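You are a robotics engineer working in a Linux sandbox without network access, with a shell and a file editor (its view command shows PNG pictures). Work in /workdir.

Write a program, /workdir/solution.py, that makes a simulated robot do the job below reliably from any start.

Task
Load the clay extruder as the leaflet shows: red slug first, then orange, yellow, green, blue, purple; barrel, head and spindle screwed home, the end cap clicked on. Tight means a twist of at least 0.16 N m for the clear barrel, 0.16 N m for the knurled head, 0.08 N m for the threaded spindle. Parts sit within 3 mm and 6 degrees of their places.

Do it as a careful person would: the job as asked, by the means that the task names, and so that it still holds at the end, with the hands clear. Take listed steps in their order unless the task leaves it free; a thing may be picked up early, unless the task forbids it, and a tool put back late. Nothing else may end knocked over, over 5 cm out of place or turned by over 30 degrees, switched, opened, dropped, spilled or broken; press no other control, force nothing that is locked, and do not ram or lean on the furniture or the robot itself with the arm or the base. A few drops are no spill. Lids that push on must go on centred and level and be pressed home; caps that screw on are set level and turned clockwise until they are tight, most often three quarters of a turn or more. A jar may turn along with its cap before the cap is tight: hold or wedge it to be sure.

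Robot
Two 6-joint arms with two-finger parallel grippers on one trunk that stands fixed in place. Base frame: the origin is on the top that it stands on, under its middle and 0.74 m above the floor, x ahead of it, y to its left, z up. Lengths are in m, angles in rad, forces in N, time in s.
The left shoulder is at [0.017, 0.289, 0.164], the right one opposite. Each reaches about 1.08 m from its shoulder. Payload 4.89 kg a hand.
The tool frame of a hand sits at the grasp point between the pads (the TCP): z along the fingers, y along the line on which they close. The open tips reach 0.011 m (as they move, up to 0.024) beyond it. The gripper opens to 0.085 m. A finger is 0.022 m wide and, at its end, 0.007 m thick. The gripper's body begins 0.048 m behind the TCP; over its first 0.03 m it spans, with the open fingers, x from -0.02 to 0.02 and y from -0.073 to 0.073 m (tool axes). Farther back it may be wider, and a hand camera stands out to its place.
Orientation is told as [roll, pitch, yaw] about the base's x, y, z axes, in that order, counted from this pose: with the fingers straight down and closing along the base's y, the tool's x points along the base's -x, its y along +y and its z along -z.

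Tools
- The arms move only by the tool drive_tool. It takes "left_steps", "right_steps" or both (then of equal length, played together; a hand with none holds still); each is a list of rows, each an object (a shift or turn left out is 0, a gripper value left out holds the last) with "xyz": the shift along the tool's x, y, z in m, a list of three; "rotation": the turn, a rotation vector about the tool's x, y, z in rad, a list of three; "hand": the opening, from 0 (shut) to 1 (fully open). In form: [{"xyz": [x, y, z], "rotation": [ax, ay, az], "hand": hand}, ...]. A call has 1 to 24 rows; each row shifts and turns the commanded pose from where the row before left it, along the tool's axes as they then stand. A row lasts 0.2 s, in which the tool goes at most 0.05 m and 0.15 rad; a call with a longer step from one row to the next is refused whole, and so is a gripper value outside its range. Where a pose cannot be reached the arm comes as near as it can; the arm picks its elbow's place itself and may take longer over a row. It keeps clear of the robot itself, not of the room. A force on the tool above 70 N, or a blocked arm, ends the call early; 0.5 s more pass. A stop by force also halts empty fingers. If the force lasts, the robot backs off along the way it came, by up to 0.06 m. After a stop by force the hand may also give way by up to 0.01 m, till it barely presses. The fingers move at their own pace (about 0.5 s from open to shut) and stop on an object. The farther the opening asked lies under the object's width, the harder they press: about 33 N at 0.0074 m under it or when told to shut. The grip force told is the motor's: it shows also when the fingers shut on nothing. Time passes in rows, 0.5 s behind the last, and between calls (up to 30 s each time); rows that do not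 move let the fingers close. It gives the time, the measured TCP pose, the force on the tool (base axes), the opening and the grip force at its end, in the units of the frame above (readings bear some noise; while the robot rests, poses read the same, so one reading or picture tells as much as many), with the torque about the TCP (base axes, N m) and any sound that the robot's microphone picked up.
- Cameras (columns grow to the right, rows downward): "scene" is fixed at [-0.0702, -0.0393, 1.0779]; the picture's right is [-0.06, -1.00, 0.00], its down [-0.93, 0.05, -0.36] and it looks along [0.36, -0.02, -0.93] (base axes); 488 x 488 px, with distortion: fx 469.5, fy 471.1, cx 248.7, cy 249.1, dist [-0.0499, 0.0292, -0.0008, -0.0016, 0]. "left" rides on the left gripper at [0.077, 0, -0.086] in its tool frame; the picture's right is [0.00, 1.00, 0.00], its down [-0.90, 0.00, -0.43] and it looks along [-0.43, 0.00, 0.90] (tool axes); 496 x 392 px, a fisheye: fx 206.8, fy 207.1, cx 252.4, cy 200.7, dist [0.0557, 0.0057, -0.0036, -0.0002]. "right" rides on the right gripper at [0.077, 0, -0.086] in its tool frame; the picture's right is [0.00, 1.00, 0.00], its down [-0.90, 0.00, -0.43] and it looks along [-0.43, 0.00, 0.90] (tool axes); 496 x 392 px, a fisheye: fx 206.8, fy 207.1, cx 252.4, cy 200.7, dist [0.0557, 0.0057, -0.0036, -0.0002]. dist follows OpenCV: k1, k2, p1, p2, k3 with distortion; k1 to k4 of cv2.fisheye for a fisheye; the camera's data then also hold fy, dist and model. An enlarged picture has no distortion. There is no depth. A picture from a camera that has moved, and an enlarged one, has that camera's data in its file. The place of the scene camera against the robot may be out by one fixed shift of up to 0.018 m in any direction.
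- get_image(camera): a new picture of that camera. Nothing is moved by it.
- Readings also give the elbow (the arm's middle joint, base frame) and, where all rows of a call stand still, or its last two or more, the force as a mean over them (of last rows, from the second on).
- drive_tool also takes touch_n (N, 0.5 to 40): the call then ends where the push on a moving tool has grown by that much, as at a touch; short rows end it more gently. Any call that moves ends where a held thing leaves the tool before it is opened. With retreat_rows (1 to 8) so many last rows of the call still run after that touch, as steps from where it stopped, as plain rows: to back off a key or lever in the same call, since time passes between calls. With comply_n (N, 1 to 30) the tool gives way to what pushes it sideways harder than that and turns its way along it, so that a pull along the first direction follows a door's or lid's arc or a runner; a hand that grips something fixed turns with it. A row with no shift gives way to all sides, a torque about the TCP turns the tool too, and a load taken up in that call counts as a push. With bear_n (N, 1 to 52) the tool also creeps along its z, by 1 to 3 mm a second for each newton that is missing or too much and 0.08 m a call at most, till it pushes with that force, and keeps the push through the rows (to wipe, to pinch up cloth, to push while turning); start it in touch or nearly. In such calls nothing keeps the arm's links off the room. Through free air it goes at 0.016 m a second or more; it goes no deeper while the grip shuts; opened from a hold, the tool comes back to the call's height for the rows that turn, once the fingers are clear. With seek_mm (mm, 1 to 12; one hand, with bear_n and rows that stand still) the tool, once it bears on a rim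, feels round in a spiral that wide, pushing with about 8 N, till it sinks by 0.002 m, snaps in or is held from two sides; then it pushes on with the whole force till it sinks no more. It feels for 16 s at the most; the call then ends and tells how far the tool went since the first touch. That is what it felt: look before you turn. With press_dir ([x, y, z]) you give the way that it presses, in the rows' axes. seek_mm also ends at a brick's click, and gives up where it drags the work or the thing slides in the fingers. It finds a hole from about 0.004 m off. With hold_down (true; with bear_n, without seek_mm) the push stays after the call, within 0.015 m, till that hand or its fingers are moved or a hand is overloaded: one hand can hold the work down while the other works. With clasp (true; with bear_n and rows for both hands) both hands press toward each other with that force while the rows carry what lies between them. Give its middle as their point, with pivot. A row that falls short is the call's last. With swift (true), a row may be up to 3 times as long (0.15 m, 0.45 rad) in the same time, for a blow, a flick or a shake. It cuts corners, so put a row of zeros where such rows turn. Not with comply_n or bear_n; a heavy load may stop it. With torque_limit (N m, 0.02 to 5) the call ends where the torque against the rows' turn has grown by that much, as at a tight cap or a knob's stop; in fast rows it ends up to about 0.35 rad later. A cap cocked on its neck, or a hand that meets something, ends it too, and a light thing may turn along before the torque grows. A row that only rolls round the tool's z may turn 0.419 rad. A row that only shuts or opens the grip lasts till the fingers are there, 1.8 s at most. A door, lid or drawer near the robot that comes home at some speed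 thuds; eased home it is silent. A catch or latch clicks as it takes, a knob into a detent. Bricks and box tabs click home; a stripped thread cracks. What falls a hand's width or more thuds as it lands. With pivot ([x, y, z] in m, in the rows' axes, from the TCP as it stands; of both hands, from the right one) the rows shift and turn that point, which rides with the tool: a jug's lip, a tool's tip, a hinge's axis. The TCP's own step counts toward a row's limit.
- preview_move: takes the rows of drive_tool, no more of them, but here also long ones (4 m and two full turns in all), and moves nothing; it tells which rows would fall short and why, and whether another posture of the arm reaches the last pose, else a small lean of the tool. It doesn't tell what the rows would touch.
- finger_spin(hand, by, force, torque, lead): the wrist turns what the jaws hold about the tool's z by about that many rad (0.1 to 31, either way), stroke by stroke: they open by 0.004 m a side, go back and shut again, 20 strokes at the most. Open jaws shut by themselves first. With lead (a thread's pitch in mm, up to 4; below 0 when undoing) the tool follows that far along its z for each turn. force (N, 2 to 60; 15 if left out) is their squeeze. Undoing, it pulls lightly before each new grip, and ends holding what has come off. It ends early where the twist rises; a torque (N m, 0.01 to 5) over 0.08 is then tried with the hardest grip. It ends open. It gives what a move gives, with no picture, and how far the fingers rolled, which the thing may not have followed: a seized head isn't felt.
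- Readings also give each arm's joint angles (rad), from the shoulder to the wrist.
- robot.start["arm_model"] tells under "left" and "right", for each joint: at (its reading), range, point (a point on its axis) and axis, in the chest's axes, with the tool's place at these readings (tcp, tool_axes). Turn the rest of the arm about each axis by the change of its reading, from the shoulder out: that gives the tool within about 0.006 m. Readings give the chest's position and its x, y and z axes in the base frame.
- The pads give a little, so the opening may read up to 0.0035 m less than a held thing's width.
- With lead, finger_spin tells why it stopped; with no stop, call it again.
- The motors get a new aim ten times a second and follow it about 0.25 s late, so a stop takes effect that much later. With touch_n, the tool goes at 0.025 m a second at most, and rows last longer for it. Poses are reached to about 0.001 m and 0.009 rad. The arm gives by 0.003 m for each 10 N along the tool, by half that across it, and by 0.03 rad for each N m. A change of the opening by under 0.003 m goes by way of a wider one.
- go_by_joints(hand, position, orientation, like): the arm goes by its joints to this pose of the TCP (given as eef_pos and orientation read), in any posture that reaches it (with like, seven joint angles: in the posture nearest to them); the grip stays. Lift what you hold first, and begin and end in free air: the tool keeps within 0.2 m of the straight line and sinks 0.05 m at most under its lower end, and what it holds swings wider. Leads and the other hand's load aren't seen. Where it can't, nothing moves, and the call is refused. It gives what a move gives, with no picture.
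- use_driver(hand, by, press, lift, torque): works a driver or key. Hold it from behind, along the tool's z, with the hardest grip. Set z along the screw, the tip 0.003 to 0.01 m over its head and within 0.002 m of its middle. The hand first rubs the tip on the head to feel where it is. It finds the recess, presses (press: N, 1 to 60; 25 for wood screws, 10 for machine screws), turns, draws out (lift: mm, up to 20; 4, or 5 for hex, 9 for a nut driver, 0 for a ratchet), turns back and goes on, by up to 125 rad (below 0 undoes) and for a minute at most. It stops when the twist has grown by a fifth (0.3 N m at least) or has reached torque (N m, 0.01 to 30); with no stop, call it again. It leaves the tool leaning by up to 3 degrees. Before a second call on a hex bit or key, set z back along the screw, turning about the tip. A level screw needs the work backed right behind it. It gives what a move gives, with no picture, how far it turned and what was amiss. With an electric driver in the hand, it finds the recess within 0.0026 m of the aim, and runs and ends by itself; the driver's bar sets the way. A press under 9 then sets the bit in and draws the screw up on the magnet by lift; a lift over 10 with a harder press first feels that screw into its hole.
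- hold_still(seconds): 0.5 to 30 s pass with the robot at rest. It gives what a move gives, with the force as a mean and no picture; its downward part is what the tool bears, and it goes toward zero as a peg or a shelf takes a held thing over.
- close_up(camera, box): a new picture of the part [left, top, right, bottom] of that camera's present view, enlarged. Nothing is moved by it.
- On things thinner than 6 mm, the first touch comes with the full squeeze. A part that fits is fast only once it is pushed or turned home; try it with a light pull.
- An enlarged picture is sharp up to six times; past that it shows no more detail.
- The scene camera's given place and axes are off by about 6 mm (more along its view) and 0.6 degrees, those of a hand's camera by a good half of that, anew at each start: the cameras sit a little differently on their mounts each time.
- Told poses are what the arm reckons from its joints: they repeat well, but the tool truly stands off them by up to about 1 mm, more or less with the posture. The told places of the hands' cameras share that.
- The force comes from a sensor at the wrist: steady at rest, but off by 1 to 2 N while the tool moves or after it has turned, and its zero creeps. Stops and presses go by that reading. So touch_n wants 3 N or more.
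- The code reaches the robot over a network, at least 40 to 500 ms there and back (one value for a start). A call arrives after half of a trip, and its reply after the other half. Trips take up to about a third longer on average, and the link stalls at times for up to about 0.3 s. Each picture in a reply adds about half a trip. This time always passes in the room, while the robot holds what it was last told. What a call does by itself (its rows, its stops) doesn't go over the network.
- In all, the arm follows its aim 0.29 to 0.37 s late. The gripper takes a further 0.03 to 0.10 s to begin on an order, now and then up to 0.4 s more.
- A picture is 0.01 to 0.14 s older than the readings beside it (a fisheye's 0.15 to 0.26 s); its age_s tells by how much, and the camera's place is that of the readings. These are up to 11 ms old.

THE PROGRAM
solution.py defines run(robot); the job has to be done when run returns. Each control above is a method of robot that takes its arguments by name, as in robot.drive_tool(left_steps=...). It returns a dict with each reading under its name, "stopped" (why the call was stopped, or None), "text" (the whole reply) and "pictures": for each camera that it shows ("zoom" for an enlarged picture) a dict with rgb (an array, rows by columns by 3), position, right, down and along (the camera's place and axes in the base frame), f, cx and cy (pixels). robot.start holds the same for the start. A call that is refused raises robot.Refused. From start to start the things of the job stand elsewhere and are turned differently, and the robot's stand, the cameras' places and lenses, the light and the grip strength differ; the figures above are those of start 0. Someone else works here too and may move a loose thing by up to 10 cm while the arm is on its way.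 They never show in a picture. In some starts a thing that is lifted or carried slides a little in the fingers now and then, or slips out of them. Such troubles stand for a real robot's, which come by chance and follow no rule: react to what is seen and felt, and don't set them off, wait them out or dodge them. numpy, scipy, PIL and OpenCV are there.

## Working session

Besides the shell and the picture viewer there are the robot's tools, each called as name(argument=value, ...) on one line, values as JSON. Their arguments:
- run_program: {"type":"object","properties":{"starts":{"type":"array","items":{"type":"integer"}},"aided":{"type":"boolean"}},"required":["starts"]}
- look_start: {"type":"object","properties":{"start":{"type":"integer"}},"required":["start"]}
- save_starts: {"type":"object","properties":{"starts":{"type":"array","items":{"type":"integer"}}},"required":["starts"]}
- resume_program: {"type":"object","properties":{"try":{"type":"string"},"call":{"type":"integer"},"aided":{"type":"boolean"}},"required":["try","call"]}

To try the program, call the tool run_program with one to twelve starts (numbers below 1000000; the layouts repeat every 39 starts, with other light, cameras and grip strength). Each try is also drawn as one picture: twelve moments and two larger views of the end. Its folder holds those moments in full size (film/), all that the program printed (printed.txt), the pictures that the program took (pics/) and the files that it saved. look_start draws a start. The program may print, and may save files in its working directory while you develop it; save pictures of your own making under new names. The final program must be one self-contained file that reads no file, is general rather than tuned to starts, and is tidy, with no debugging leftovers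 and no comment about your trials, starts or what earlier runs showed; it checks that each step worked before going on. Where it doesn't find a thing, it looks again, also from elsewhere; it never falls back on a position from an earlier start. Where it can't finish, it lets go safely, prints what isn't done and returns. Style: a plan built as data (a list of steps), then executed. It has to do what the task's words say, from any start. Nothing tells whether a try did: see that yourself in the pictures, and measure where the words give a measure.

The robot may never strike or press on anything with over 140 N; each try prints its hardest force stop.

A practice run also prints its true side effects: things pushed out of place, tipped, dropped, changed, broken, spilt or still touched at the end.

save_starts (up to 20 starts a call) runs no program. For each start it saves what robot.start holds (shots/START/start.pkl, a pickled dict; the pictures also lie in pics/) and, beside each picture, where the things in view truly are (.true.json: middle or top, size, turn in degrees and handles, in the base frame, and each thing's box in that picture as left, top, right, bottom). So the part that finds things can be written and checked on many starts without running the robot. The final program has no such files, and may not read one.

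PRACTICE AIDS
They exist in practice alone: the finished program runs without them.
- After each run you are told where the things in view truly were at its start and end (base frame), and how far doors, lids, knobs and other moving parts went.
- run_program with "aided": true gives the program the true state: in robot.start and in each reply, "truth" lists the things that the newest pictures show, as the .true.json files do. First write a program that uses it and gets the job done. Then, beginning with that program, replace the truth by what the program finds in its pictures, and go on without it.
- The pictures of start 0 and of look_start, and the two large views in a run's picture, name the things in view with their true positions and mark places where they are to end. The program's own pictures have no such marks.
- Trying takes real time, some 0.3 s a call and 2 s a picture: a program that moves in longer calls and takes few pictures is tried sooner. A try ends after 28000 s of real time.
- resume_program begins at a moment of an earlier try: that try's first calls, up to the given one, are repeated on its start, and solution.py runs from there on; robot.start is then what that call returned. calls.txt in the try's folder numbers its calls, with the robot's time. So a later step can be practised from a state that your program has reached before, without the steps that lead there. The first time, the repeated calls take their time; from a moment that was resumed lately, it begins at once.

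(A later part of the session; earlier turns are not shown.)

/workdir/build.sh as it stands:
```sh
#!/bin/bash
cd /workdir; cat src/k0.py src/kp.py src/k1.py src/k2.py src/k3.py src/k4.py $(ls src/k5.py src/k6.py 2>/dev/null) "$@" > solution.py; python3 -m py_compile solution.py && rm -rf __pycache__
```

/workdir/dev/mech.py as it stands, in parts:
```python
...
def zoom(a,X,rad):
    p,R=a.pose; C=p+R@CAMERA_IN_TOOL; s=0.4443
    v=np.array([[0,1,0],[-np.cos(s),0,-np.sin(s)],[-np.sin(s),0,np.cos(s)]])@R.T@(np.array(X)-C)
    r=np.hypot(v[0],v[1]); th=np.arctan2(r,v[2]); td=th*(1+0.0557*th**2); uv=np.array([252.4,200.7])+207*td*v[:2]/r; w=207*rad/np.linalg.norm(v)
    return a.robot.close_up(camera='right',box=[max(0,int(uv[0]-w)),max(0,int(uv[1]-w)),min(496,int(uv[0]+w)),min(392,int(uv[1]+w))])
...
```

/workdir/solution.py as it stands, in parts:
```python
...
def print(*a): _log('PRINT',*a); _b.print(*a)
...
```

```bash
cd /workdir && grep -h "red slug" runs/056_start284/log.txt | head -4 | cut -c1-170; ./build.sh && cp solution.py tmp/solution_final.py && python3 - <<'EOF'
import ast,re
src=open('/workdir/solution.py').read(); t=ast.parse(src)
print('lines',src.count('\n'),'max len',max(map(len,src.split('\n'))),'hash comments',len(re.findall(r'#',src)))
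names=[n.id for n in ast.walk(t) if isinstance(n,ast.Name) and isinstance(n.ctx,ast.Load)]+[n.attr for n in ast.walk(t) if isinstance(n,ast.Attribute) and isinstance(n.ctx,ast.Load)]
strs=[n.value for n in ast.walk(t) if isinstance(n,ast.Constant) and isinstance(n.value,str)]
defs=[n.name for n in ast.walk(t) if isinstance(n,(ast.FunctionDef,ast.ClassDef))]+[a.asname or a.name for n in ast.walk(t) if isinstance(n,(ast.Import,ast.ImportFrom)) for a in n.names]
defs+=[n.id for n in ast.walk(t) if isinstance(n,ast.Name) and isinstance(n.ctx,ast.Store)]+[n.attr for n in ast.walk(t) if isinstance(n,ast.Attribute) and isinstance(n.ctx,ast.Store)]
print('unused:',sorted({d for d in defs if d not in names and d not in strs}))
print('file/truth use:',re.findall(r'\bopen\(|truth|pickle|\.load\(|imread|imwrite|sleep',src))
EOF
```

```text
  65.9 prepared [ 0.3097 -0.1007  0.062 ] [-0.0036  0.0005  0.0003  0.0023 -0.001  -0.0021] {'socket': [0.31, -0.1], 'die': [0.29, 0.19], 'purple slug': [0.39, -0.17], 'b
 153.6   examine red slug pic 28 q 0.81 [ 0.2517 -0.1299  0.0136] err [-0.4 -0.8  1.2] tilt 77/90 z [-0.004, 0.026]
 161.0   glance red slug pic 29 q 0.88 moved [-0.2 -0.5  0.1] before err [-0.4 -0.8  0.6] tilt 77/90 z [-0.004, 0.026] | after err [-0.2 -1.2  0.6] til
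 167.9   picked red slug call 100 square False held [-0.002   0.      0.0166] lean 0.784 op 0.0217 F [-0.6, -0.3, -0.8]
lines 1527 max len 120 hash comments 0
unused: ['__init__', '__str__', 'rays', 'run']
file/truth use: []
```

run_program(starts=[405,406,407,409,410,411,412,414,415,420,422,424])

```text
start 405: the program ran to its end; ended at 1001 s after 519 calls; force stops 0; side effects: none; picture: runs/057_start405/film.png
truly, at the start (base frame, m): brass die middle [0.431, -0.087, 0.006], turned -97.0 degrees; seal ring middle [0.195, -0.129, 0.004], turned -131.0 degrees; red clay slug middle [0.105, 0.006, 0.006], turned 46.0 degrees; orange clay slug middle [0.389, 0.001, 0.006], turned -121.0 degrees; yellow clay slug middle [0.327, -0.334, 0.006], turned -129.0 degrees; green clay slug middle [0.132, -0.224, 0.01], turned 135.0 degrees; blue clay slug middle [0.296, -0.149, 0.006], turned 2.0 degrees; purple clay slug middle [0.283, 0.067, 0.006], turned 16.0 degrees; white piston middle [0.218, 0.102, 0.008], turned 112.0 degrees; hand wheel middle [0.377, -0.244, 0.006], turned 175.0 degrees; clear barrel middle [0.368, 0.304, 0.056], turned 11.0 degrees; knurled head middle [0.08, -0.115, 0.011], turned -41.0 degrees; threaded spindle middle [0.357, -0.144, 0.058], turned -59.0 degrees; teal end cap middle [0.436, -0.001, 0.008], turned 40.0 degrees; extruder leaflet middle [0.57, -0.062, 0.133], turned -90.0 degrees; drilled pine block middle [0.357, -0.144, 0.018], turned -59.0 degrees
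truly, at the end (base frame, m): brass die middle [0.26, -0.05, 0.065], turned -82.0 degrees; seal ring middle [0.26, -0.05, 0.066], turned -131.0 degrees; red clay slug middle [0.26, -0.05, 0.076], turned 26.0 degrees; orange clay slug middle [0.261, -0.05, 0.088], turned -119.0 degrees; yellow clay slug middle [0.26, -0.049, 0.1], turned -72.0 degrees; green clay slug middle [0.26, -0.05, 0.112], turned 138.0 degrees; blue clay slug middle [0.26, -0.049, 0.124], turned 18.0 degrees; purple clay slug middle [0.259, -0.049, 0.136], turned 4.0 degrees; white piston middle [0.26, -0.05, 0.15], turned 101.0 degrees; hand wheel middle [0.26, -0.05, 0.25], turned -156.0 degrees; clear barrel middle [0.26, -0.05, 0.108], turned -4.0 degrees; knurled head middle [0.26, -0.05, 0.164], turned -53.0 degrees; threaded spindle middle [0.26, -0.05, 0.213], turned -38.0 degrees; teal end cap middle [0.26, -0.05, 0.264], turned 56.0 degrees; drilled pine block middle [0.357, -0.144, 0.018], turned -59.0 degrees; white glazed tile middle [0.198, -0.259, 0.003], turned -84.0 degrees
The extruder is loaded.

start 406: the program ran to its end; ended at 1063 s after 589 calls; force stops 0; side effects: none; picture: runs/057_start406/film.png
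truly, at the start (base frame, m): brass die middle [0.194, -0.071, 0.006], turned 107.0 degrees; seal ring middle [0.192, -0.18, 0.004], turned -41.0 degrees; red clay slug middle [0.457, -0.081, 0.006], turned 145.0 degrees; orange clay slug middle [0.235, -0.123, 0.006], turned 65.0 degrees; yellow clay slug middle [0.269, -0.485, 0.006], turned -31.0 degrees; green clay slug middle [0.062, -0.164, 0.006], turned -4.0 degrees; blue clay slug middle [0.237, 0.056, 0.006], turned -45.0 degrees; purple clay slug middle [0.335, -0.406, 0.009], turned -163.0 degrees; white piston middle [0.423, 0.178, 0.008], turned -151.0 degrees; hand wheel middle [0.405, -0.334, 0.006], turned -87.0 degrees; clear barrel middle [0.429, -0.142, 0.056], turned 8.0 degrees; knurled head middle [0.18, 0.009, 0.011], turned -33.0 degrees; threaded spindle middle [0.425, -0.241, 0.058], turned -67.0 degrees; teal end cap middle [0.32, 0.026, 0.008], turned -136.0 degrees; extruder leaflet middle [0.614, -0.1, 0.133], turned -90.0 degrees; drilled pine block middle [0.425, -0.241, 0.018], turned -67.0 degrees
truly, at the end (base frame, m): brass die middle [0.31, -0.1, 0.065], turned 91.0 degrees; seal ring middle [0.31, -0.1, 0.066], turned -41.0 degrees; red clay slug middle [0.311, -0.099, 0.076], turned 134.0 degrees; orange clay slug middle [0.311, -0.099, 0.088], turned 72.0 degrees; yellow clay slug middle [0.309, -0.1, 0.1], turned -89.0 degrees; green clay slug middle [0.31, -0.099, 0.112], turned -33.0 degrees; blue clay slug middle [0.31, -0.099, 0.124], turned -52.0 degrees; purple clay slug middle [0.31, -0.1, 0.136], turned -81.0 degrees; white piston middle [0.31, -0.1, 0.15], turned -165.0 degrees; hand wheel middle [0.311, -0.1, 0.25], turned -42.0 degrees; clear barrel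 middle [0.31, -0.1, 0.108], turned 19.0 degrees; knurled head middle [0.31, -0.1, 0.164], turned -63.0 degrees; threaded spindle middle [0.31, -0.1, 0.213], turned -47.0 degrees; teal end cap middle [0.31, -0.1, 0.264], turned -151.0 degrees; drilled pine block middle [0.425, -0.241, 0.018], turned -67.0 degrees; extruder leaflet middle [0.614, -0.1, 0.133], turned -90.0 degrees
load the yellow slug: it slipped out of the fingers
The extruder is loaded.

start 407: the program ran to its end; ended at 986 s after 493 calls; force stops 0; side effects: none; picture: runs/057_start407/film.png
truly, at the start (base frame, m): brass die middle [0.122, 0.177, 0.006], turned 89.0 degrees; seal ring middle [0.398, -0.071, 0.004], turned -71.0 degrees; red clay slug middle [0.464, -0.329, 0.006], turned 143.0 degrees; orange clay slug middle [0.255, 0.051, 0.006], turned -107.0 degrees; yellow clay slug middle [0.149, -0.164, 0.012], turned -117.0 degrees; green clay slug middle [0.301, -0.215, 0.006], turned 79.0 degrees; blue clay slug middle [0.209, 0.008, 0.006], turned -179.0 degrees; purple clay slug middle [0.112, -0.06, 0.006], turned -34.0 degrees; white piston middle [0.332, 0.074, 0.008], turned -92.0 degrees; hand wheel middle [0.325, -0.493, 0.006], turned 68.0 degrees; clear barrel middle [0.204, -0.103, 0.056], turned 61.0 degrees; knurled head middle [0.426, 0.208, 0.011], turned -118.0 degrees; threaded spindle middle [0.456, -0.156, 0.058], turned -72.0 degrees; teal end cap middle [0.27, 0.173, 0.008], turned -165.0 degrees; extruder leaflet middle [0.607, -0.15, 0.133], turned -89.0 degrees; drilled pine block middle [0.456, -0.156, 0.018], turned -72.0 degrees
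truly, at the end (base frame, m): seal ring middle [0.31, -0.1, 0.066], turned -72.0 degrees; red clay slug middle [0.31, -0.099, 0.076], turned -175.0 degrees; orange clay slug middle [0.31, -0.101, 0.088], turned -122.0 degrees; green clay slug middle [0.31, -0.099, 0.112], turned 92.0 degrees; blue clay slug middle [0.31, -0.099, 0.124], turned 166.0 degrees; white piston middle [0.309, -0.1, 0.15], turned -107.0 degrees; hand wheel middle [0.31, -0.1, 0.25], turned 142.0 degrees; clear barrel middle [0.31, -0.1, 0.108], turned 46.0 degrees; knurled head middle [0.31, -0.1, 0.164], turned -134.0 degrees; threaded spindle middle [0.31, -0.1, 0.213], turned -52.0 degrees; teal end cap middle [0.31, -0.1, 0.264], turned 165.0 degrees; drilled pine block middle [0.456, -0.156, 0.018], turned -72.0 degrees; extruder leaflet middle [0.607, -0.15, 0.133], turned -89.0 degrees; white glazed tile middle [0.162, -0.246, 0.003], turned -105.0 degrees
seat the die: the fingers missed the die
The extruder is loaded.

start 409: the program ran to its end; ended at 1054 s after 570 calls; force stops 0; side effects: none; picture: runs/057_start409/film.png
truly, at the start (base frame, m): brass die middle [0.257, -0.097, 0.006], turned -127.0 degrees; seal ring middle [0.185, 0.065, 0.004], turned -17.0 degrees; red clay slug middle [0.351, 0.059, 0.006], turned -89.0 degrees; orange clay slug middle [0.407, -0.048, 0.006], turned 106.0 degrees; yellow clay slug middle [0.169, -0.061, 0.006], turned -40.0 degrees; green clay slug middle [0.407, -0.371, 0.006], turned 125.0 degrees; blue clay slug middle [0.369, -0.035, 0.011], turned -7.0 degrees; purple clay slug middle [0.252, -0.165, 0.006], turned -10.0 degrees; white piston middle [0.404, 0.047, 0.008], turned 36.0 degrees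; hand wheel middle [0.319, -0.485, 0.006], turned -82.0 degrees; clear barrel middle [0.193, -0.133, 0.056], turned 125.0 degrees; knurled head middle [0.254, 0.122, 0.011], turned 149.0 degrees; threaded spindle middle [0.391, -0.184, 0.058], turned -52.0 degrees; teal end cap middle [0.246, -0.02, 0.008], turned 26.0 degrees; extruder leaflet middle [0.591, -0.15, 0.133], turned -88.0 degrees; drilled pine block middle [0.391, -0.184, 0.018], turned -52.0 degrees
truly, at the end (base frame, m): brass die middle [0.31, -0.099, 0.065], turned -127.0 degrees; seal ring middle [0.31, -0.1, 0.066], turned -48.0 degrees; red clay slug middle [0.31, -0.1, 0.076], turned -100.0 degrees; orange clay slug middle [0.31, -0.101, 0.088], turned 106.0 degrees; yellow clay slug middle [0.309, -0.1, 0.1], turned -54.0 degrees; green clay slug middle [0.309, -0.1, 0.112], turned 163.0 degrees; blue clay slug middle [0.31, -0.101, 0.124], turned -11.0 degrees; purple clay slug middle [0.31, -0.099, 0.136], turned -9.0 degrees; white piston middle [0.31, -0.1, 0.15], turned 38.0 degrees; hand wheel middle [0.311, -0.1, 0.25], turned -9.0 degrees; clear barrel middle [0.31, -0.1, 0.108], turned 124.0 degrees; knurled head middle [0.31, -0.1, 0.164], turned 119.0 degrees; threaded spindle middle [0.31, -0.1, 0.213], turned -35.0 degrees; teal end cap middle [0.31, -0.1, 0.264], turned -3.0 degrees; drilled pine block middle [0.391, -0.184, 0.018], turned -52.0 degrees; extruder leaflet middle [0.591, -0.15, 0.133], turned -88.0 degrees
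load the piston: the fingers missed the piston
The extruder is loaded.

start 410: the program ran to its end; ended at 1129 s after 589 calls; force stops 0; side effects: none; picture: runs/057_start410/film.png
truly, at the start (base frame, m): brass die middle [0.075, 0.103, 0.006], turned -26.0 degrees; seal ring middle [0.098, -0.054, 0.004], turned -50.0 degrees; red clay slug middle [0.273, -0.117, 0.01], turned 155.0 degrees; orange clay slug middle [0.212, -0.394, 0.006], turned -130.0 degrees; yellow clay slug middle [0.451, -0.284, 0.006], turned -166.0 degrees; green clay slug middle [0.327, 0.038, 0.006], turned 46.0 degrees; blue clay slug middle [0.095, -0.277, 0.006], turned -46.0 degrees; purple clay slug middle [0.478, -0.327, 0.006], turned 106.0 degrees; white piston middle [0.201, 0.13, 0.008], turned -133.0 degrees; hand wheel middle [0.055, -0.204, 0.006], turned -131.0 degrees; clear barrel middle [0.215, 0.2, 0.056], turned 78.0 degrees; knurled head middle [0.354, 0.309, 0.011], turned -100.0 degrees; threaded spindle middle [0.388, -0.208, 0.058], turned -83.0 degrees; teal end cap middle [0.394, 0.133, 0.008], turned 24.0 degrees; extruder leaflet middle [0.556, -0.046, 0.133], turned -90.0 degrees; drilled pine block middle [0.388, -0.208, 0.018], turned -83.0 degrees
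truly, at the end (base frame, m): seal ring middle [0.26, -0.051, 0.066], turned -20.0 degrees; red clay slug middle [0.26, -0.05, 0.076], turned 170.0 degrees; orange clay slug middle [0.26, -0.049, 0.088], turned -65.0 degrees; yellow clay slug middle [0.26, -0.05, 0.1], turned -121.0 degrees; green clay slug middle [0.26, -0.049, 0.112], turned 41.0 degrees; blue clay slug middle [0.26, -0.049, 0.124], turned -41.0 degrees; purple clay slug middle [0.259, -0.05, 0.136], turned 154.0 degrees; white piston middle [0.26, -0.05, 0.15], turned -148.0 degrees; hand wheel middle [0.26, -0.05, 0.25], turned -145.0 degrees; clear barrel middle [0.26, -0.05, 0.108], turned 67.0 degrees; knurled head middle [0.26, -0.05, 0.164], turned -112.0 degrees; threaded spindle middle [0.26, -0.05, 0.213], turned -49.0 degrees; teal end cap middle [0.26, -0.05, 0.264], turned 25.0 degrees; drilled pine block middle [0.388, -0.208, 0.018], turned -83.0 degrees; extruder leaflet middle [0.556, -0.046, 0.133], turned -90.0 degrees; white glazed tile middle [0.23, -0.25, 0.003], turned -90.0 degrees
The extruder is loaded.

start 411: the program ran to its end; ended at 1183 s after 659 calls; force stops 0; side effects: none; picture: runs/057_start411/film.png
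truly, at the start (base frame, m): brass die middle [0.357, 0.053, 0.006], turned -143.0 degrees; seal ring middle [0.105, 0.245, 0.004], turned -127.0 degrees; red clay slug middle [0.213, -0.003, 0.01], turned -67.0 degrees; orange clay slug middle [0.098, -0.041, 0.006], turned 122.0 degrees; yellow clay slug middle [0.406, 0.06, 0.006], turned 58.0 degrees; green clay slug middle [0.41, -0.038, 0.006], turned 138.0 degrees; blue clay slug middle [0.098, -0.175, 0.006], turned 127.0 degrees; purple clay slug middle [0.358, -0.126, 0.006], turned 99.0 degrees; white piston middle [0.026, 0.111, 0.008], turned -50.0 degrees; hand wheel middle [0.332, -0.328, 0.006], turned 87.0 degrees; clear barrel middle [0.329, 0.332, 0.056], turned 39.0 degrees; knurled head middle [0.126, -0.116, 0.011], turned -70.0 degrees; threaded spindle middle [0.341, -0.228, 0.058], turned -79.0 degrees; teal end cap middle [0.094, 0.007, 0.008], turned 167.0 degrees; extruder leaflet middle [0.556, 0.023, 0.133], turned -89.0 degrees; drilled pine block middle [0.341, -0.228, 0.018], turned -79.0 degrees
truly, at the end (base frame, m): brass die middle [0.26, -0.05, 0.065], turned -135.0 degrees; seal ring middle [0.26, -0.05, 0.066], turned -140.0 degrees; red clay slug middle [0.259, -0.05, 0.076], turned -87.0 degrees; orange clay slug middle [0.26, -0.05, 0.088], turned 110.0 degrees; yellow clay slug middle [0.26, -0.049, 0.1], turned 55.0 degrees; green clay slug middle [0.259, -0.05, 0.112], turned 160.0 degrees; blue clay slug middle [0.26, -0.049, 0.124], turned 128.0 degrees; purple clay slug middle [0.259, -0.049, 0.136], turned 111.0 degrees; white piston middle [0.26, -0.05, 0.15], turned -96.0 degrees; hand wheel middle [0.26, -0.049, 0.25], turned 132.0 degrees; clear barrel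 middle [0.26, -0.05, 0.108], turned -5.0 degrees; knurled head middle [0.26, -0.05, 0.164], turned -71.0 degrees; threaded spindle middle [0.26, -0.05, 0.213], turned -47.0 degrees; teal end cap middle [0.26, -0.05, 0.264], turned 137.0 degrees; extruder leaflet middle [0.556, 0.023, 0.133], turned -89.0 degrees; drilled pine block middle [0.341, -0.228, 0.018], turned -79.0 degrees
screw on the barrel: it does not bear where it should
screw on the barrel: the barrel is no longer where it was
screw on the barrel: the barrel is no longer where it was
screw on the head: it slipped out of the fingers
The extruder is loaded.

start 412: the program ran to its end; ended at 1325 s after 682 calls; force stops 0; side effects: none; picture: runs/057_start412/film.png
truly, at the start (base frame, m): brass die middle [0.164, -0.329, 0.006], turned -39.0 degrees; seal ring middle [0.19, -0.228, 0.004], turned 18.0 degrees; red clay slug middle [0.232, -0.102, 0.006], turned 156.0 degrees; orange clay slug middle [0.271, -0.199, 0.014], turned -6.0 degrees; yellow clay slug middle [0.459, -0.276, 0.006], turned -120.0 degrees; green clay slug middle [0.235, -0.403, 0.012], turned 163.0 degrees; blue clay slug middle [0.153, -0.135, 0.006], turned 59.0 degrees; purple clay slug middle [0.409, -0.216, 0.006], turned 76.0 degrees; white piston middle [0.063, -0.102, 0.008], turned -47.0 degrees; hand wheel middle [0.363, -0.54, 0.006], turned 171.0 degrees; clear barrel middle [0.317, 0.016, 0.056], turned -161.0 degrees; knurled head middle [0.434, 0.051, 0.011], turned -30.0 degrees; threaded spindle middle [0.428, -0.354, 0.058], turned -81.0 degrees; teal end cap middle [0.172, 0.004, 0.008], turned 157.0 degrees; drilled pine block middle [0.428, -0.354, 0.018], turned -81.0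 degrees; extruder leaflet middle [0.609, -0.191, 0.133], turned -88.0 degrees
truly, at the end (base frame, m): brass die middle [0.311, -0.2, 0.065], turned -25.0 degrees; seal ring middle [0.311, -0.2, 0.066], turned 21.0 degrees; red clay slug middle [0.31, -0.199, 0.076], turned 143.0 degrees; orange clay slug middle [0.31, -0.2, 0.088], turned -8.0 degrees; yellow clay slug middle [0.31, -0.2, 0.1], turned -115.0 degrees; green clay slug middle [0.31, -0.201, 0.112], turned -150.0 degrees; blue clay slug middle [0.311, -0.2, 0.124], turned 21.0 degrees; purple clay slug middle [0.311, -0.2, 0.136], turned 73.0 degrees; white piston middle [0.31, -0.2, 0.15], turned -90.0 degrees; hand wheel middle [0.311, -0.2, 0.25], turned -129.0 degrees; clear barrel middle [0.31, -0.2, 0.108], turned 170.0 degrees; knurled head middle [0.31, -0.2, 0.164], turned 173.0 degrees; threaded spindle middle [0.31, -0.2, 0.213], turned 150.0 degrees; teal end cap middle [0.31, -0.2, 0.264], turned 111.0 degrees; extruder leaflet middle [0.609, -0.191, 0.133], turned -88.0 degrees; drilled pine block middle [0.428, -0.354, 0.018], turned -81.0 degrees
explore: the socket was not found
The extruder is loaded.

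start 414: the program ran to its end; ended at 1058 s after 572 calls; force stops 0; side effects: none; picture: runs/057_start414/film.png
truly, at the start (base frame, m): brass die middle [0.396, 0.036, 0.006], turned -113.0 degrees; red clay slug middle [0.132, -0.244, 0.006], turned -80.0 degrees; orange clay slug middle [0.15, -0.036, 0.006], turned 7.0 degrees; yellow clay slug middle [0.368, -0.305, 0.006], turned 103.0 degrees; green clay slug middle [0.323, -0.44, 0.006], turned -38.0 degrees; blue clay slug middle [0.287, -0.239, 0.012], turned -55.0 degrees; purple clay slug middle [0.417, -0.16, 0.006], turned -35.0 degrees; white piston middle [0.259, 0.177, 0.008], turned -86.0 degrees; hand wheel middle [0.374, -0.038, 0.006], turned -122.0 degrees; clear barrel middle [0.282, 0.085, 0.056], turned -27.0 degrees; knurled head middle [0.39, 0.173, 0.011], turned 94.0 degrees; threaded spindle middle [0.35, -0.189, 0.058], turned -95.0 degrees; teal end cap middle [0.342, 0.063, 0.008], turned -11.0 degrees; extruder leaflet middle [0.546, 0.011, 0.133], turned -90.0 degrees; drilled pine block middle [0.35, -0.189, 0.018], turned -95.0 degrees
truly, at the end (base frame, m): brass die middle [0.26, -0.05, 0.065], turned -112.0 degrees; orange clay slug middle [0.26, -0.049, 0.088], turned -13.0 degrees; yellow clay slug middle [0.26, -0.05, 0.1], turned 155.0 degrees; green clay slug middle [0.26, -0.049, 0.112], turned 36.0 degrees; blue clay slug middle [0.259, -0.05, 0.124], turned -34.0 degrees; purple clay slug middle [0.259, -0.05, 0.136], turned -9.0 degrees; white piston middle [0.26, -0.05, 0.15], turned -102.0 degrees; hand wheel middle [0.26, -0.05, 0.25], turned -108.0 degrees; clear barrel middle [0.26, -0.05, 0.108], turned -42.0 degrees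; knurled head middle [0.26, -0.05, 0.164], turned 91.0 degrees; threaded spindle middle [0.26, -0.05, 0.213], turned -63.0 degrees; teal end cap middle [0.26, -0.05, 0.264], turned -11.0 degrees; drilled pine block middle [0.35, -0.189, 0.018], turned -95.0 degrees; extruder leaflet middle [0.546, 0.011, 0.133], turned -90.0 degrees; white glazed tile middle [0.231, -0.255, 0.003], turned -91.0 degrees
make room for the hand wheel: the hand wheel is no longer where it was
The extruder is loaded.

start 415: the program ran to its end; ended at 1068 s after 532 calls; force stops 0; side effects: none; picture: runs/057_start415/film.png
truly, at the start (base frame, m): brass die middle [0.309, 0.218, 0.006], turned 120.0 degrees; seal ring middle [0.223, -0.087, 0.004], turned -85.0 degrees; red clay slug middle [0.354, -0.299, 0.006], turned 148.0 degrees; orange clay slug middle [0.183, -0.379, 0.006], turned 45.0 degrees; yellow clay slug middle [0.159, -0.082, 0.006], turned -121.0 degrees; green clay slug middle [0.227, -0.011, 0.006], turned -151.0 degrees; blue clay slug middle [0.363, 0.083, 0.006], turned -156.0 degrees; purple clay slug middle [0.298, -0.198, 0.012], turned -169.0 degrees; white piston middle [0.45, -0.085, 0.008], turned 177.0 degrees; hand wheel middle [0.424, -0.278, 0.006], turned 73.0 degrees; clear barrel middle [0.359, 0.145, 0.056], turned 51.0 degrees; knurled head middle [0.084, 0.188, 0.011], turned -25.0 degrees; threaded spindle middle [0.427, -0.165, 0.058], turned -116.0 degrees; teal end cap middle [0.224, 0.083, 0.008], turned 47.0 degrees; extruder leaflet middle [0.614, 0.081, 0.133], turned -92.0 degrees; drilled pine block middle [0.427, -0.165, 0.018], turned -116.0 degrees
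truly, at the end (base frame, m): brass die middle [0.31, -0.05, 0.065], turned 105.0 degrees; seal ring middle [0.309, -0.05, 0.066], turned -85.0 degrees; red clay slug middle [0.311, -0.051, 0.076], turned -163.0 degrees; orange clay slug middle [0.31, -0.049, 0.088], turned 83.0 degrees; yellow clay slug middle [0.309, -0.05, 0.1], turned -136.0 degrees; green clay slug middle [0.31, -0.05, 0.112], turned -166.0 degrees; blue clay slug middle [0.31, -0.049, 0.124], turned -150.0 degrees; purple clay slug middle [0.309, -0.05, 0.136], turned -151.0 degrees; white piston middle [0.31, -0.05, 0.15], turned -163.0 degrees; hand wheel middle [0.31, -0.05, 0.25], turned 103.0 degrees; clear barrel middle [0.31, -0.05, 0.108], turned 36.0 degrees; knurled head middle [0.31, -0.05, 0.164], turned -62.0 degrees; threaded spindle middle [0.31, -0.05, 0.213], turned -99.0 degrees; teal end cap middle [0.31, -0.05, 0.264], turned 48.0 degrees; drilled pine block middle [0.427, -0.165, 0.018], turned -116.0 degrees; extruder leaflet middle [0.614, 0.081, 0.133], turned -92.0 degrees
The extruder is loaded.

start 420: the program ran to its end; ended at 1179 s after 616 calls; force stops 0; side effects: none; picture: runs/057_start420/film.png
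truly, at the start (base frame, m): brass die middle [0.242, 0.074, 0.006], turned -134.0 degrees; seal ring middle [0.29, 0.214, 0.004], turned 113.0 degrees; red clay slug middle [0.106, -0.151, 0.006], turned 148.0 degrees; orange clay slug middle [0.116, 0.019, 0.006], turned 78.0 degrees; yellow clay slug middle [0.321, -0.072, 0.011], turned 12.0 degrees; green clay slug middle [0.264, -0.278, 0.012], turned 148.0 degrees; blue clay slug middle [0.362, -0.131, 0.006], turned -31.0 degrees; purple clay slug middle [0.357, -0.025, 0.006], turned -49.0 degrees; white piston middle [0.25, 0.017, 0.008], turned -136.0 degrees; hand wheel middle [0.415, -0.232, 0.006], turned 66.0 degrees; clear barrel middle [0.267, 0.152, 0.056], turned 125.0 degrees; knurled head middle [0.384, 0.209, 0.011], turned -56.0 degrees; threaded spindle middle [0.328, -0.226, 0.058], turned -109.0 degrees; teal end cap middle [0.042, 0.102, 0.008], turned -88.0 degrees; extruder leaflet middle [0.569, -0.079, 0.133], turned -89.0 degrees; drilled pine block middle [0.328, -0.226, 0.018], turned -109.0 degrees
truly, at the end (base frame, m): brass die middle [0.259, -0.1, 0.065], turned -150.0 degrees; seal ring middle [0.26, -0.1, 0.066], turned 98.0 degrees; orange clay slug middle [0.26, -0.1, 0.088], turned 102.0 degrees; yellow clay slug middle [0.26, -0.1, 0.1], turned 28.0 degrees; green clay slug middle [0.259, -0.1, 0.112], turned 172.0 degrees; blue clay slug middle [0.26, -0.1, 0.124], turned -16.0 degrees; purple clay slug middle [0.26, -0.1, 0.136], turned -53.0 degrees; white piston middle [0.26, -0.1, 0.15], turned -153.0 degrees; hand wheel middle [0.26, -0.1, 0.25], turned 96.0 degrees; clear barrel middle [0.26, -0.1, 0.108], turned 110.0 degrees; knurled head middle [0.26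, -0.1, 0.164], turned -74.0 degrees; threaded spindle middle [0.26, -0.1, 0.213], turned -76.0 degrees; teal end cap middle [0.26, -0.1, 0.264], turned -134.0 degrees; drilled pine block middle [0.328, -0.226, 0.018], turned -109.0 degrees; extruder leaflet middle [0.569, -0.079, 0.133], turned -89.0 degrees; white glazed tile middle [0.219, -0.315, 0.003], turned -88.0 degrees
make room for the end cap: the fingers missed the end cap
The extruder is loaded.

start 422: the program ran to its end; ended at 1069 s after 507 calls; force stops 0; side effects: none; picture: runs/057_start422/film.png
truly, at the start (base frame, m): brass die middle [0.318, 0.065, 0.006], turned -45.0 degrees; seal ring middle [0.377, 0.209, 0.004], turned -57.0 degrees; red clay slug middle [0.2, -0.368, 0.01], turned -67.0 degrees; orange clay slug middle [0.381, -0.438, 0.006], turned -143.0 degrees; yellow clay slug middle [0.155, -0.099, 0.006], turned -96.0 degrees; green clay slug middle [0.336, -0.061, 0.006], turned 85.0 degrees; blue clay slug middle [0.106, -0.131, 0.006], turned -63.0 degrees; purple clay slug middle [0.364, -0.128, 0.006], turned 60.0 degrees; white piston middle [0.292, 0.01, 0.008], turned -46.0 degrees; hand wheel middle [0.37, -0.312, 0.006], turned 140.0 degrees; clear barrel middle [0.388, -0.062, 0.056], turned 4.0 degrees; knurled head middle [0.209, 0.03, 0.011], turned -175.0 degrees; threaded spindle middle [0.388, -0.212, 0.058], turned -86.0 degrees; teal end cap middle [0.105, 0.122, 0.008], turned 170.0 degrees; extruder leaflet middle [0.554, -0.096, 0.133], turned -96.0 degrees; drilled pine block middle [0.388, -0.212, 0.018], turned -86.0 degrees
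truly, at the end (base frame, m): brass die middle [0.26, -0.1, 0.065], turned -61.0 degrees; seal ring middle [0.261, -0.1, 0.066], turned -72.0 degrees; red clay slug middle [0.26, -0.099, 0.076], turned -107.0 degrees; orange clay slug middle [0.261, -0.1, 0.088], turned -92.0 degrees; yellow clay slug middle [0.26, -0.1, 0.1], turned -109.0 degrees; green clay slug middle [0.259, -0.1, 0.112], turned 71.0 degrees; blue clay slug middle [0.26, -0.1, 0.124], turned -71.0 degrees; purple clay slug middle [0.259, -0.1, 0.136], turned 69.0 degrees; white piston middle [0.26, -0.1, 0.15], turned -61.0 degrees; hand wheel middle [0.26, -0.1, 0.25], turned -175.0 degrees; clear barrel middle [0.26, -0.1, 0.108], turned 5.0 degrees; knurled head middle [0.26, -0.1, 0.164], turned 172.0 degrees; threaded spindle middle [0.26, -0.1, 0.213], turned -52.0 degrees; teal end cap middle [0.26, -0.1, 0.264], turned 140.0 degrees; drilled pine block middle [0.388, -0.212, 0.018], turned -86.0 degrees; extruder leaflet middle [0.554, -0.096, 0.133], turned -96.0 degrees
The extruder is loaded.

start 424: the program ran to its end; ended at 1295 s after 602 calls; force stops 0; side effects: none; picture: runs/057_start424/film.png
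truly, at the start (base frame, m): brass die middle [0.4, -0.163, 0.006], turned 165.0 degrees; seal ring middle [0.228, 0.177, 0.004], turned -139.0 degrees; red clay slug middle [0.385, -0.05, 0.006], turned -96.0 degrees; orange clay slug middle [0.371, 0.02, 0.006], turned 146.0 degrees; yellow clay slug middle [0.272, -0.15, 0.006], turned 121.0 degrees; green clay slug middle [0.055, -0.065, 0.006], turned -132.0 degrees; blue clay slug middle [0.142, -0.129, 0.006], turned 115.0 degrees; purple clay slug middle [0.219, 0.086, 0.006], turned 107.0 degrees; white piston middle [0.105, 0.212, 0.008], turned 123.0 degrees; hand wheel middle [0.19, -0.412, 0.006], turned -175.0 degrees; clear barrel middle [0.118, -0.07, 0.056], turned -178.0 degrees; knurled head middle [0.343, 0.132, 0.011], turned -85.0 degrees; threaded spindle middle [0.36, -0.229, 0.058], turned -75.0 degrees; teal end cap middle [0.138, 0.125, 0.008], turned 153.0 degrees; extruder leaflet middle [0.556, -0.072, 0.133], turned -92.0 degrees; drilled pine block middle [0.36, -0.229, 0.018], turned -75.0 degrees
truly, at the end (base frame, m): brass die middle [0.26, -0.05, 0.065], turned -165.0 degrees; seal ring middle [0.26, -0.05, 0.066], turned -155.0 degrees; red clay slug middle [0.261, -0.05, 0.076], turned -73.0 degrees; orange clay slug middle [0.261, -0.05, 0.088], turned 136.0 degrees; yellow clay slug middle [0.259, -0.05, 0.1], turned 132.0 degrees; green clay slug middle [0.26, -0.05, 0.112], turned -171.0 degrees; blue clay slug middle [0.259, -0.049, 0.124], turned 116.0 degrees; purple clay slug middle [0.26, -0.05, 0.136], turned 92.0 degrees; white piston middle [0.259, -0.05, 0.15], turned 93.0 degrees; hand wheel middle [0.26, -0.05, 0.25], turned -101.0 degrees; clear barrel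 middle [0.26, -0.05, 0.108], turned 173.0 degrees; knurled head middle [0.26, -0.05, 0.164], turned -80.0 degrees; threaded spindle middle [0.26, -0.05, 0.213], turned -44.0 degrees; teal end cap middle [0.26, -0.05, 0.264], turned 123.0 degrees; extruder leaflet middle [0.556, -0.072, 0.133], turned -92.0 degrees; drilled pine block middle [0.36, -0.229, 0.018], turned -75.0 degrees
make room for the green slug: no way to grip the green slug
make room for the green slug: no way to grip the green slug
make room for the green slug: no way to grip the green slug
make room for the green slug: no way to grip the green slug
make room for the green slug: no way to grip the green slug
make room for the green slug: no way to grip the green slug
make room for the green slug: no way to grip the green slug
make room for the green slug: no way to grip the green slug
The extruder is loaded.
```

```bash
cd /workdir; python3 - <<'EOF'
from PIL import Image, ImageDraw
import glob
def sheet(fs,out,cols,w):
    s=Image.new('RGB',(cols*w,((len(fs)+cols-1)//cols)*w))
    for i,f in enumerate(fs):
        m=Image.open(f).resize((w,w)); ImageDraw.Draw(m).text((3,3),f.split('/')[-1][:3],fill=(255,0,255)); s.paste(m,((i%cols)*w,(i//cols)*w))
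    s.save(out)
fs=sorted(glob.glob('runs/057_start412/pics/*zoom.png')); print(len(fs))
sheet(fs[:24],'tmp/s412.png',6,230)
fs=sorted(glob.glob('runs/057_start411/pics/*zoom.png')); print(len(fs))
sheet(fs[36:60],'tmp/s411.png',6,200)
EOF
```

```text
129
110
```

View /workdir/tmp/s412.png

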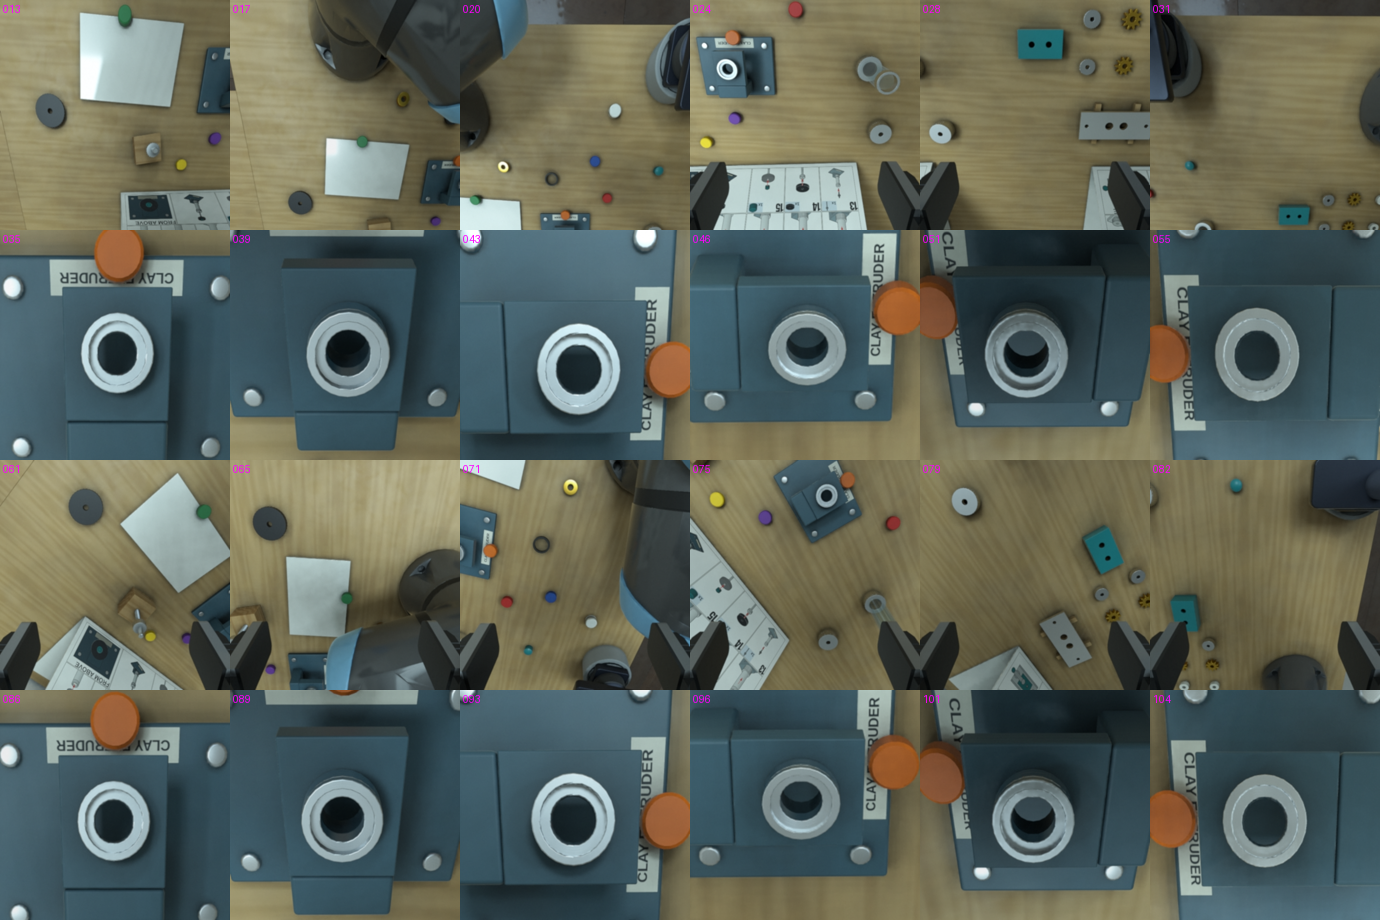

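View /workdir/tmp/s411.png

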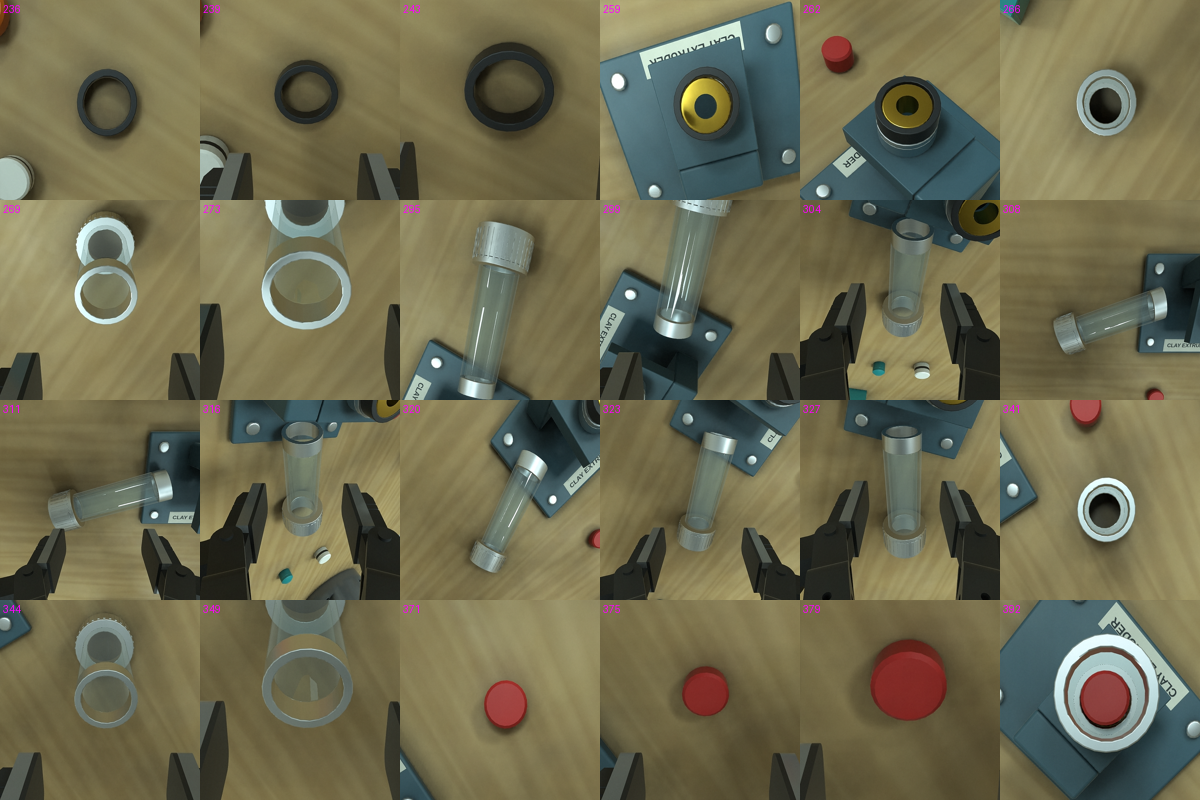

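```bash
cd /workdir && cat build.sh && wc -l src/*.py solution.py && cmp solution.py tmp/solution_final.py && echo same && grep -n "rays" -r src dev/*.py | head -20
```

```text
#!/bin/bash
cd /workdir; cat src/k0.py src/kp.py src/k1.py src/k2.py src/k3.py src/k4.py $(ls src/k5.py src/k6.py 2>/dev/null) "$@" > solution.py; python3 -m py_compile solution.py && rm -rf __pycache__
   163 src/k0.py
   218 src/k1.py
    82 src/k2.py
   246 src/k3.py
   146 src/k4.py
   345 src/k5.py
   216 src/k6.py
   111 src/kp.py
  1527 solution.py
  3054 total
same
src/k2.py:25:    def rays(self, pixels):
dev/exv.py:18:    aim=meeting_point(V,np.array([v.position+0.17*v.rays(np.array(v.rgb.shape[1::-1])/2) for v in V]))
```

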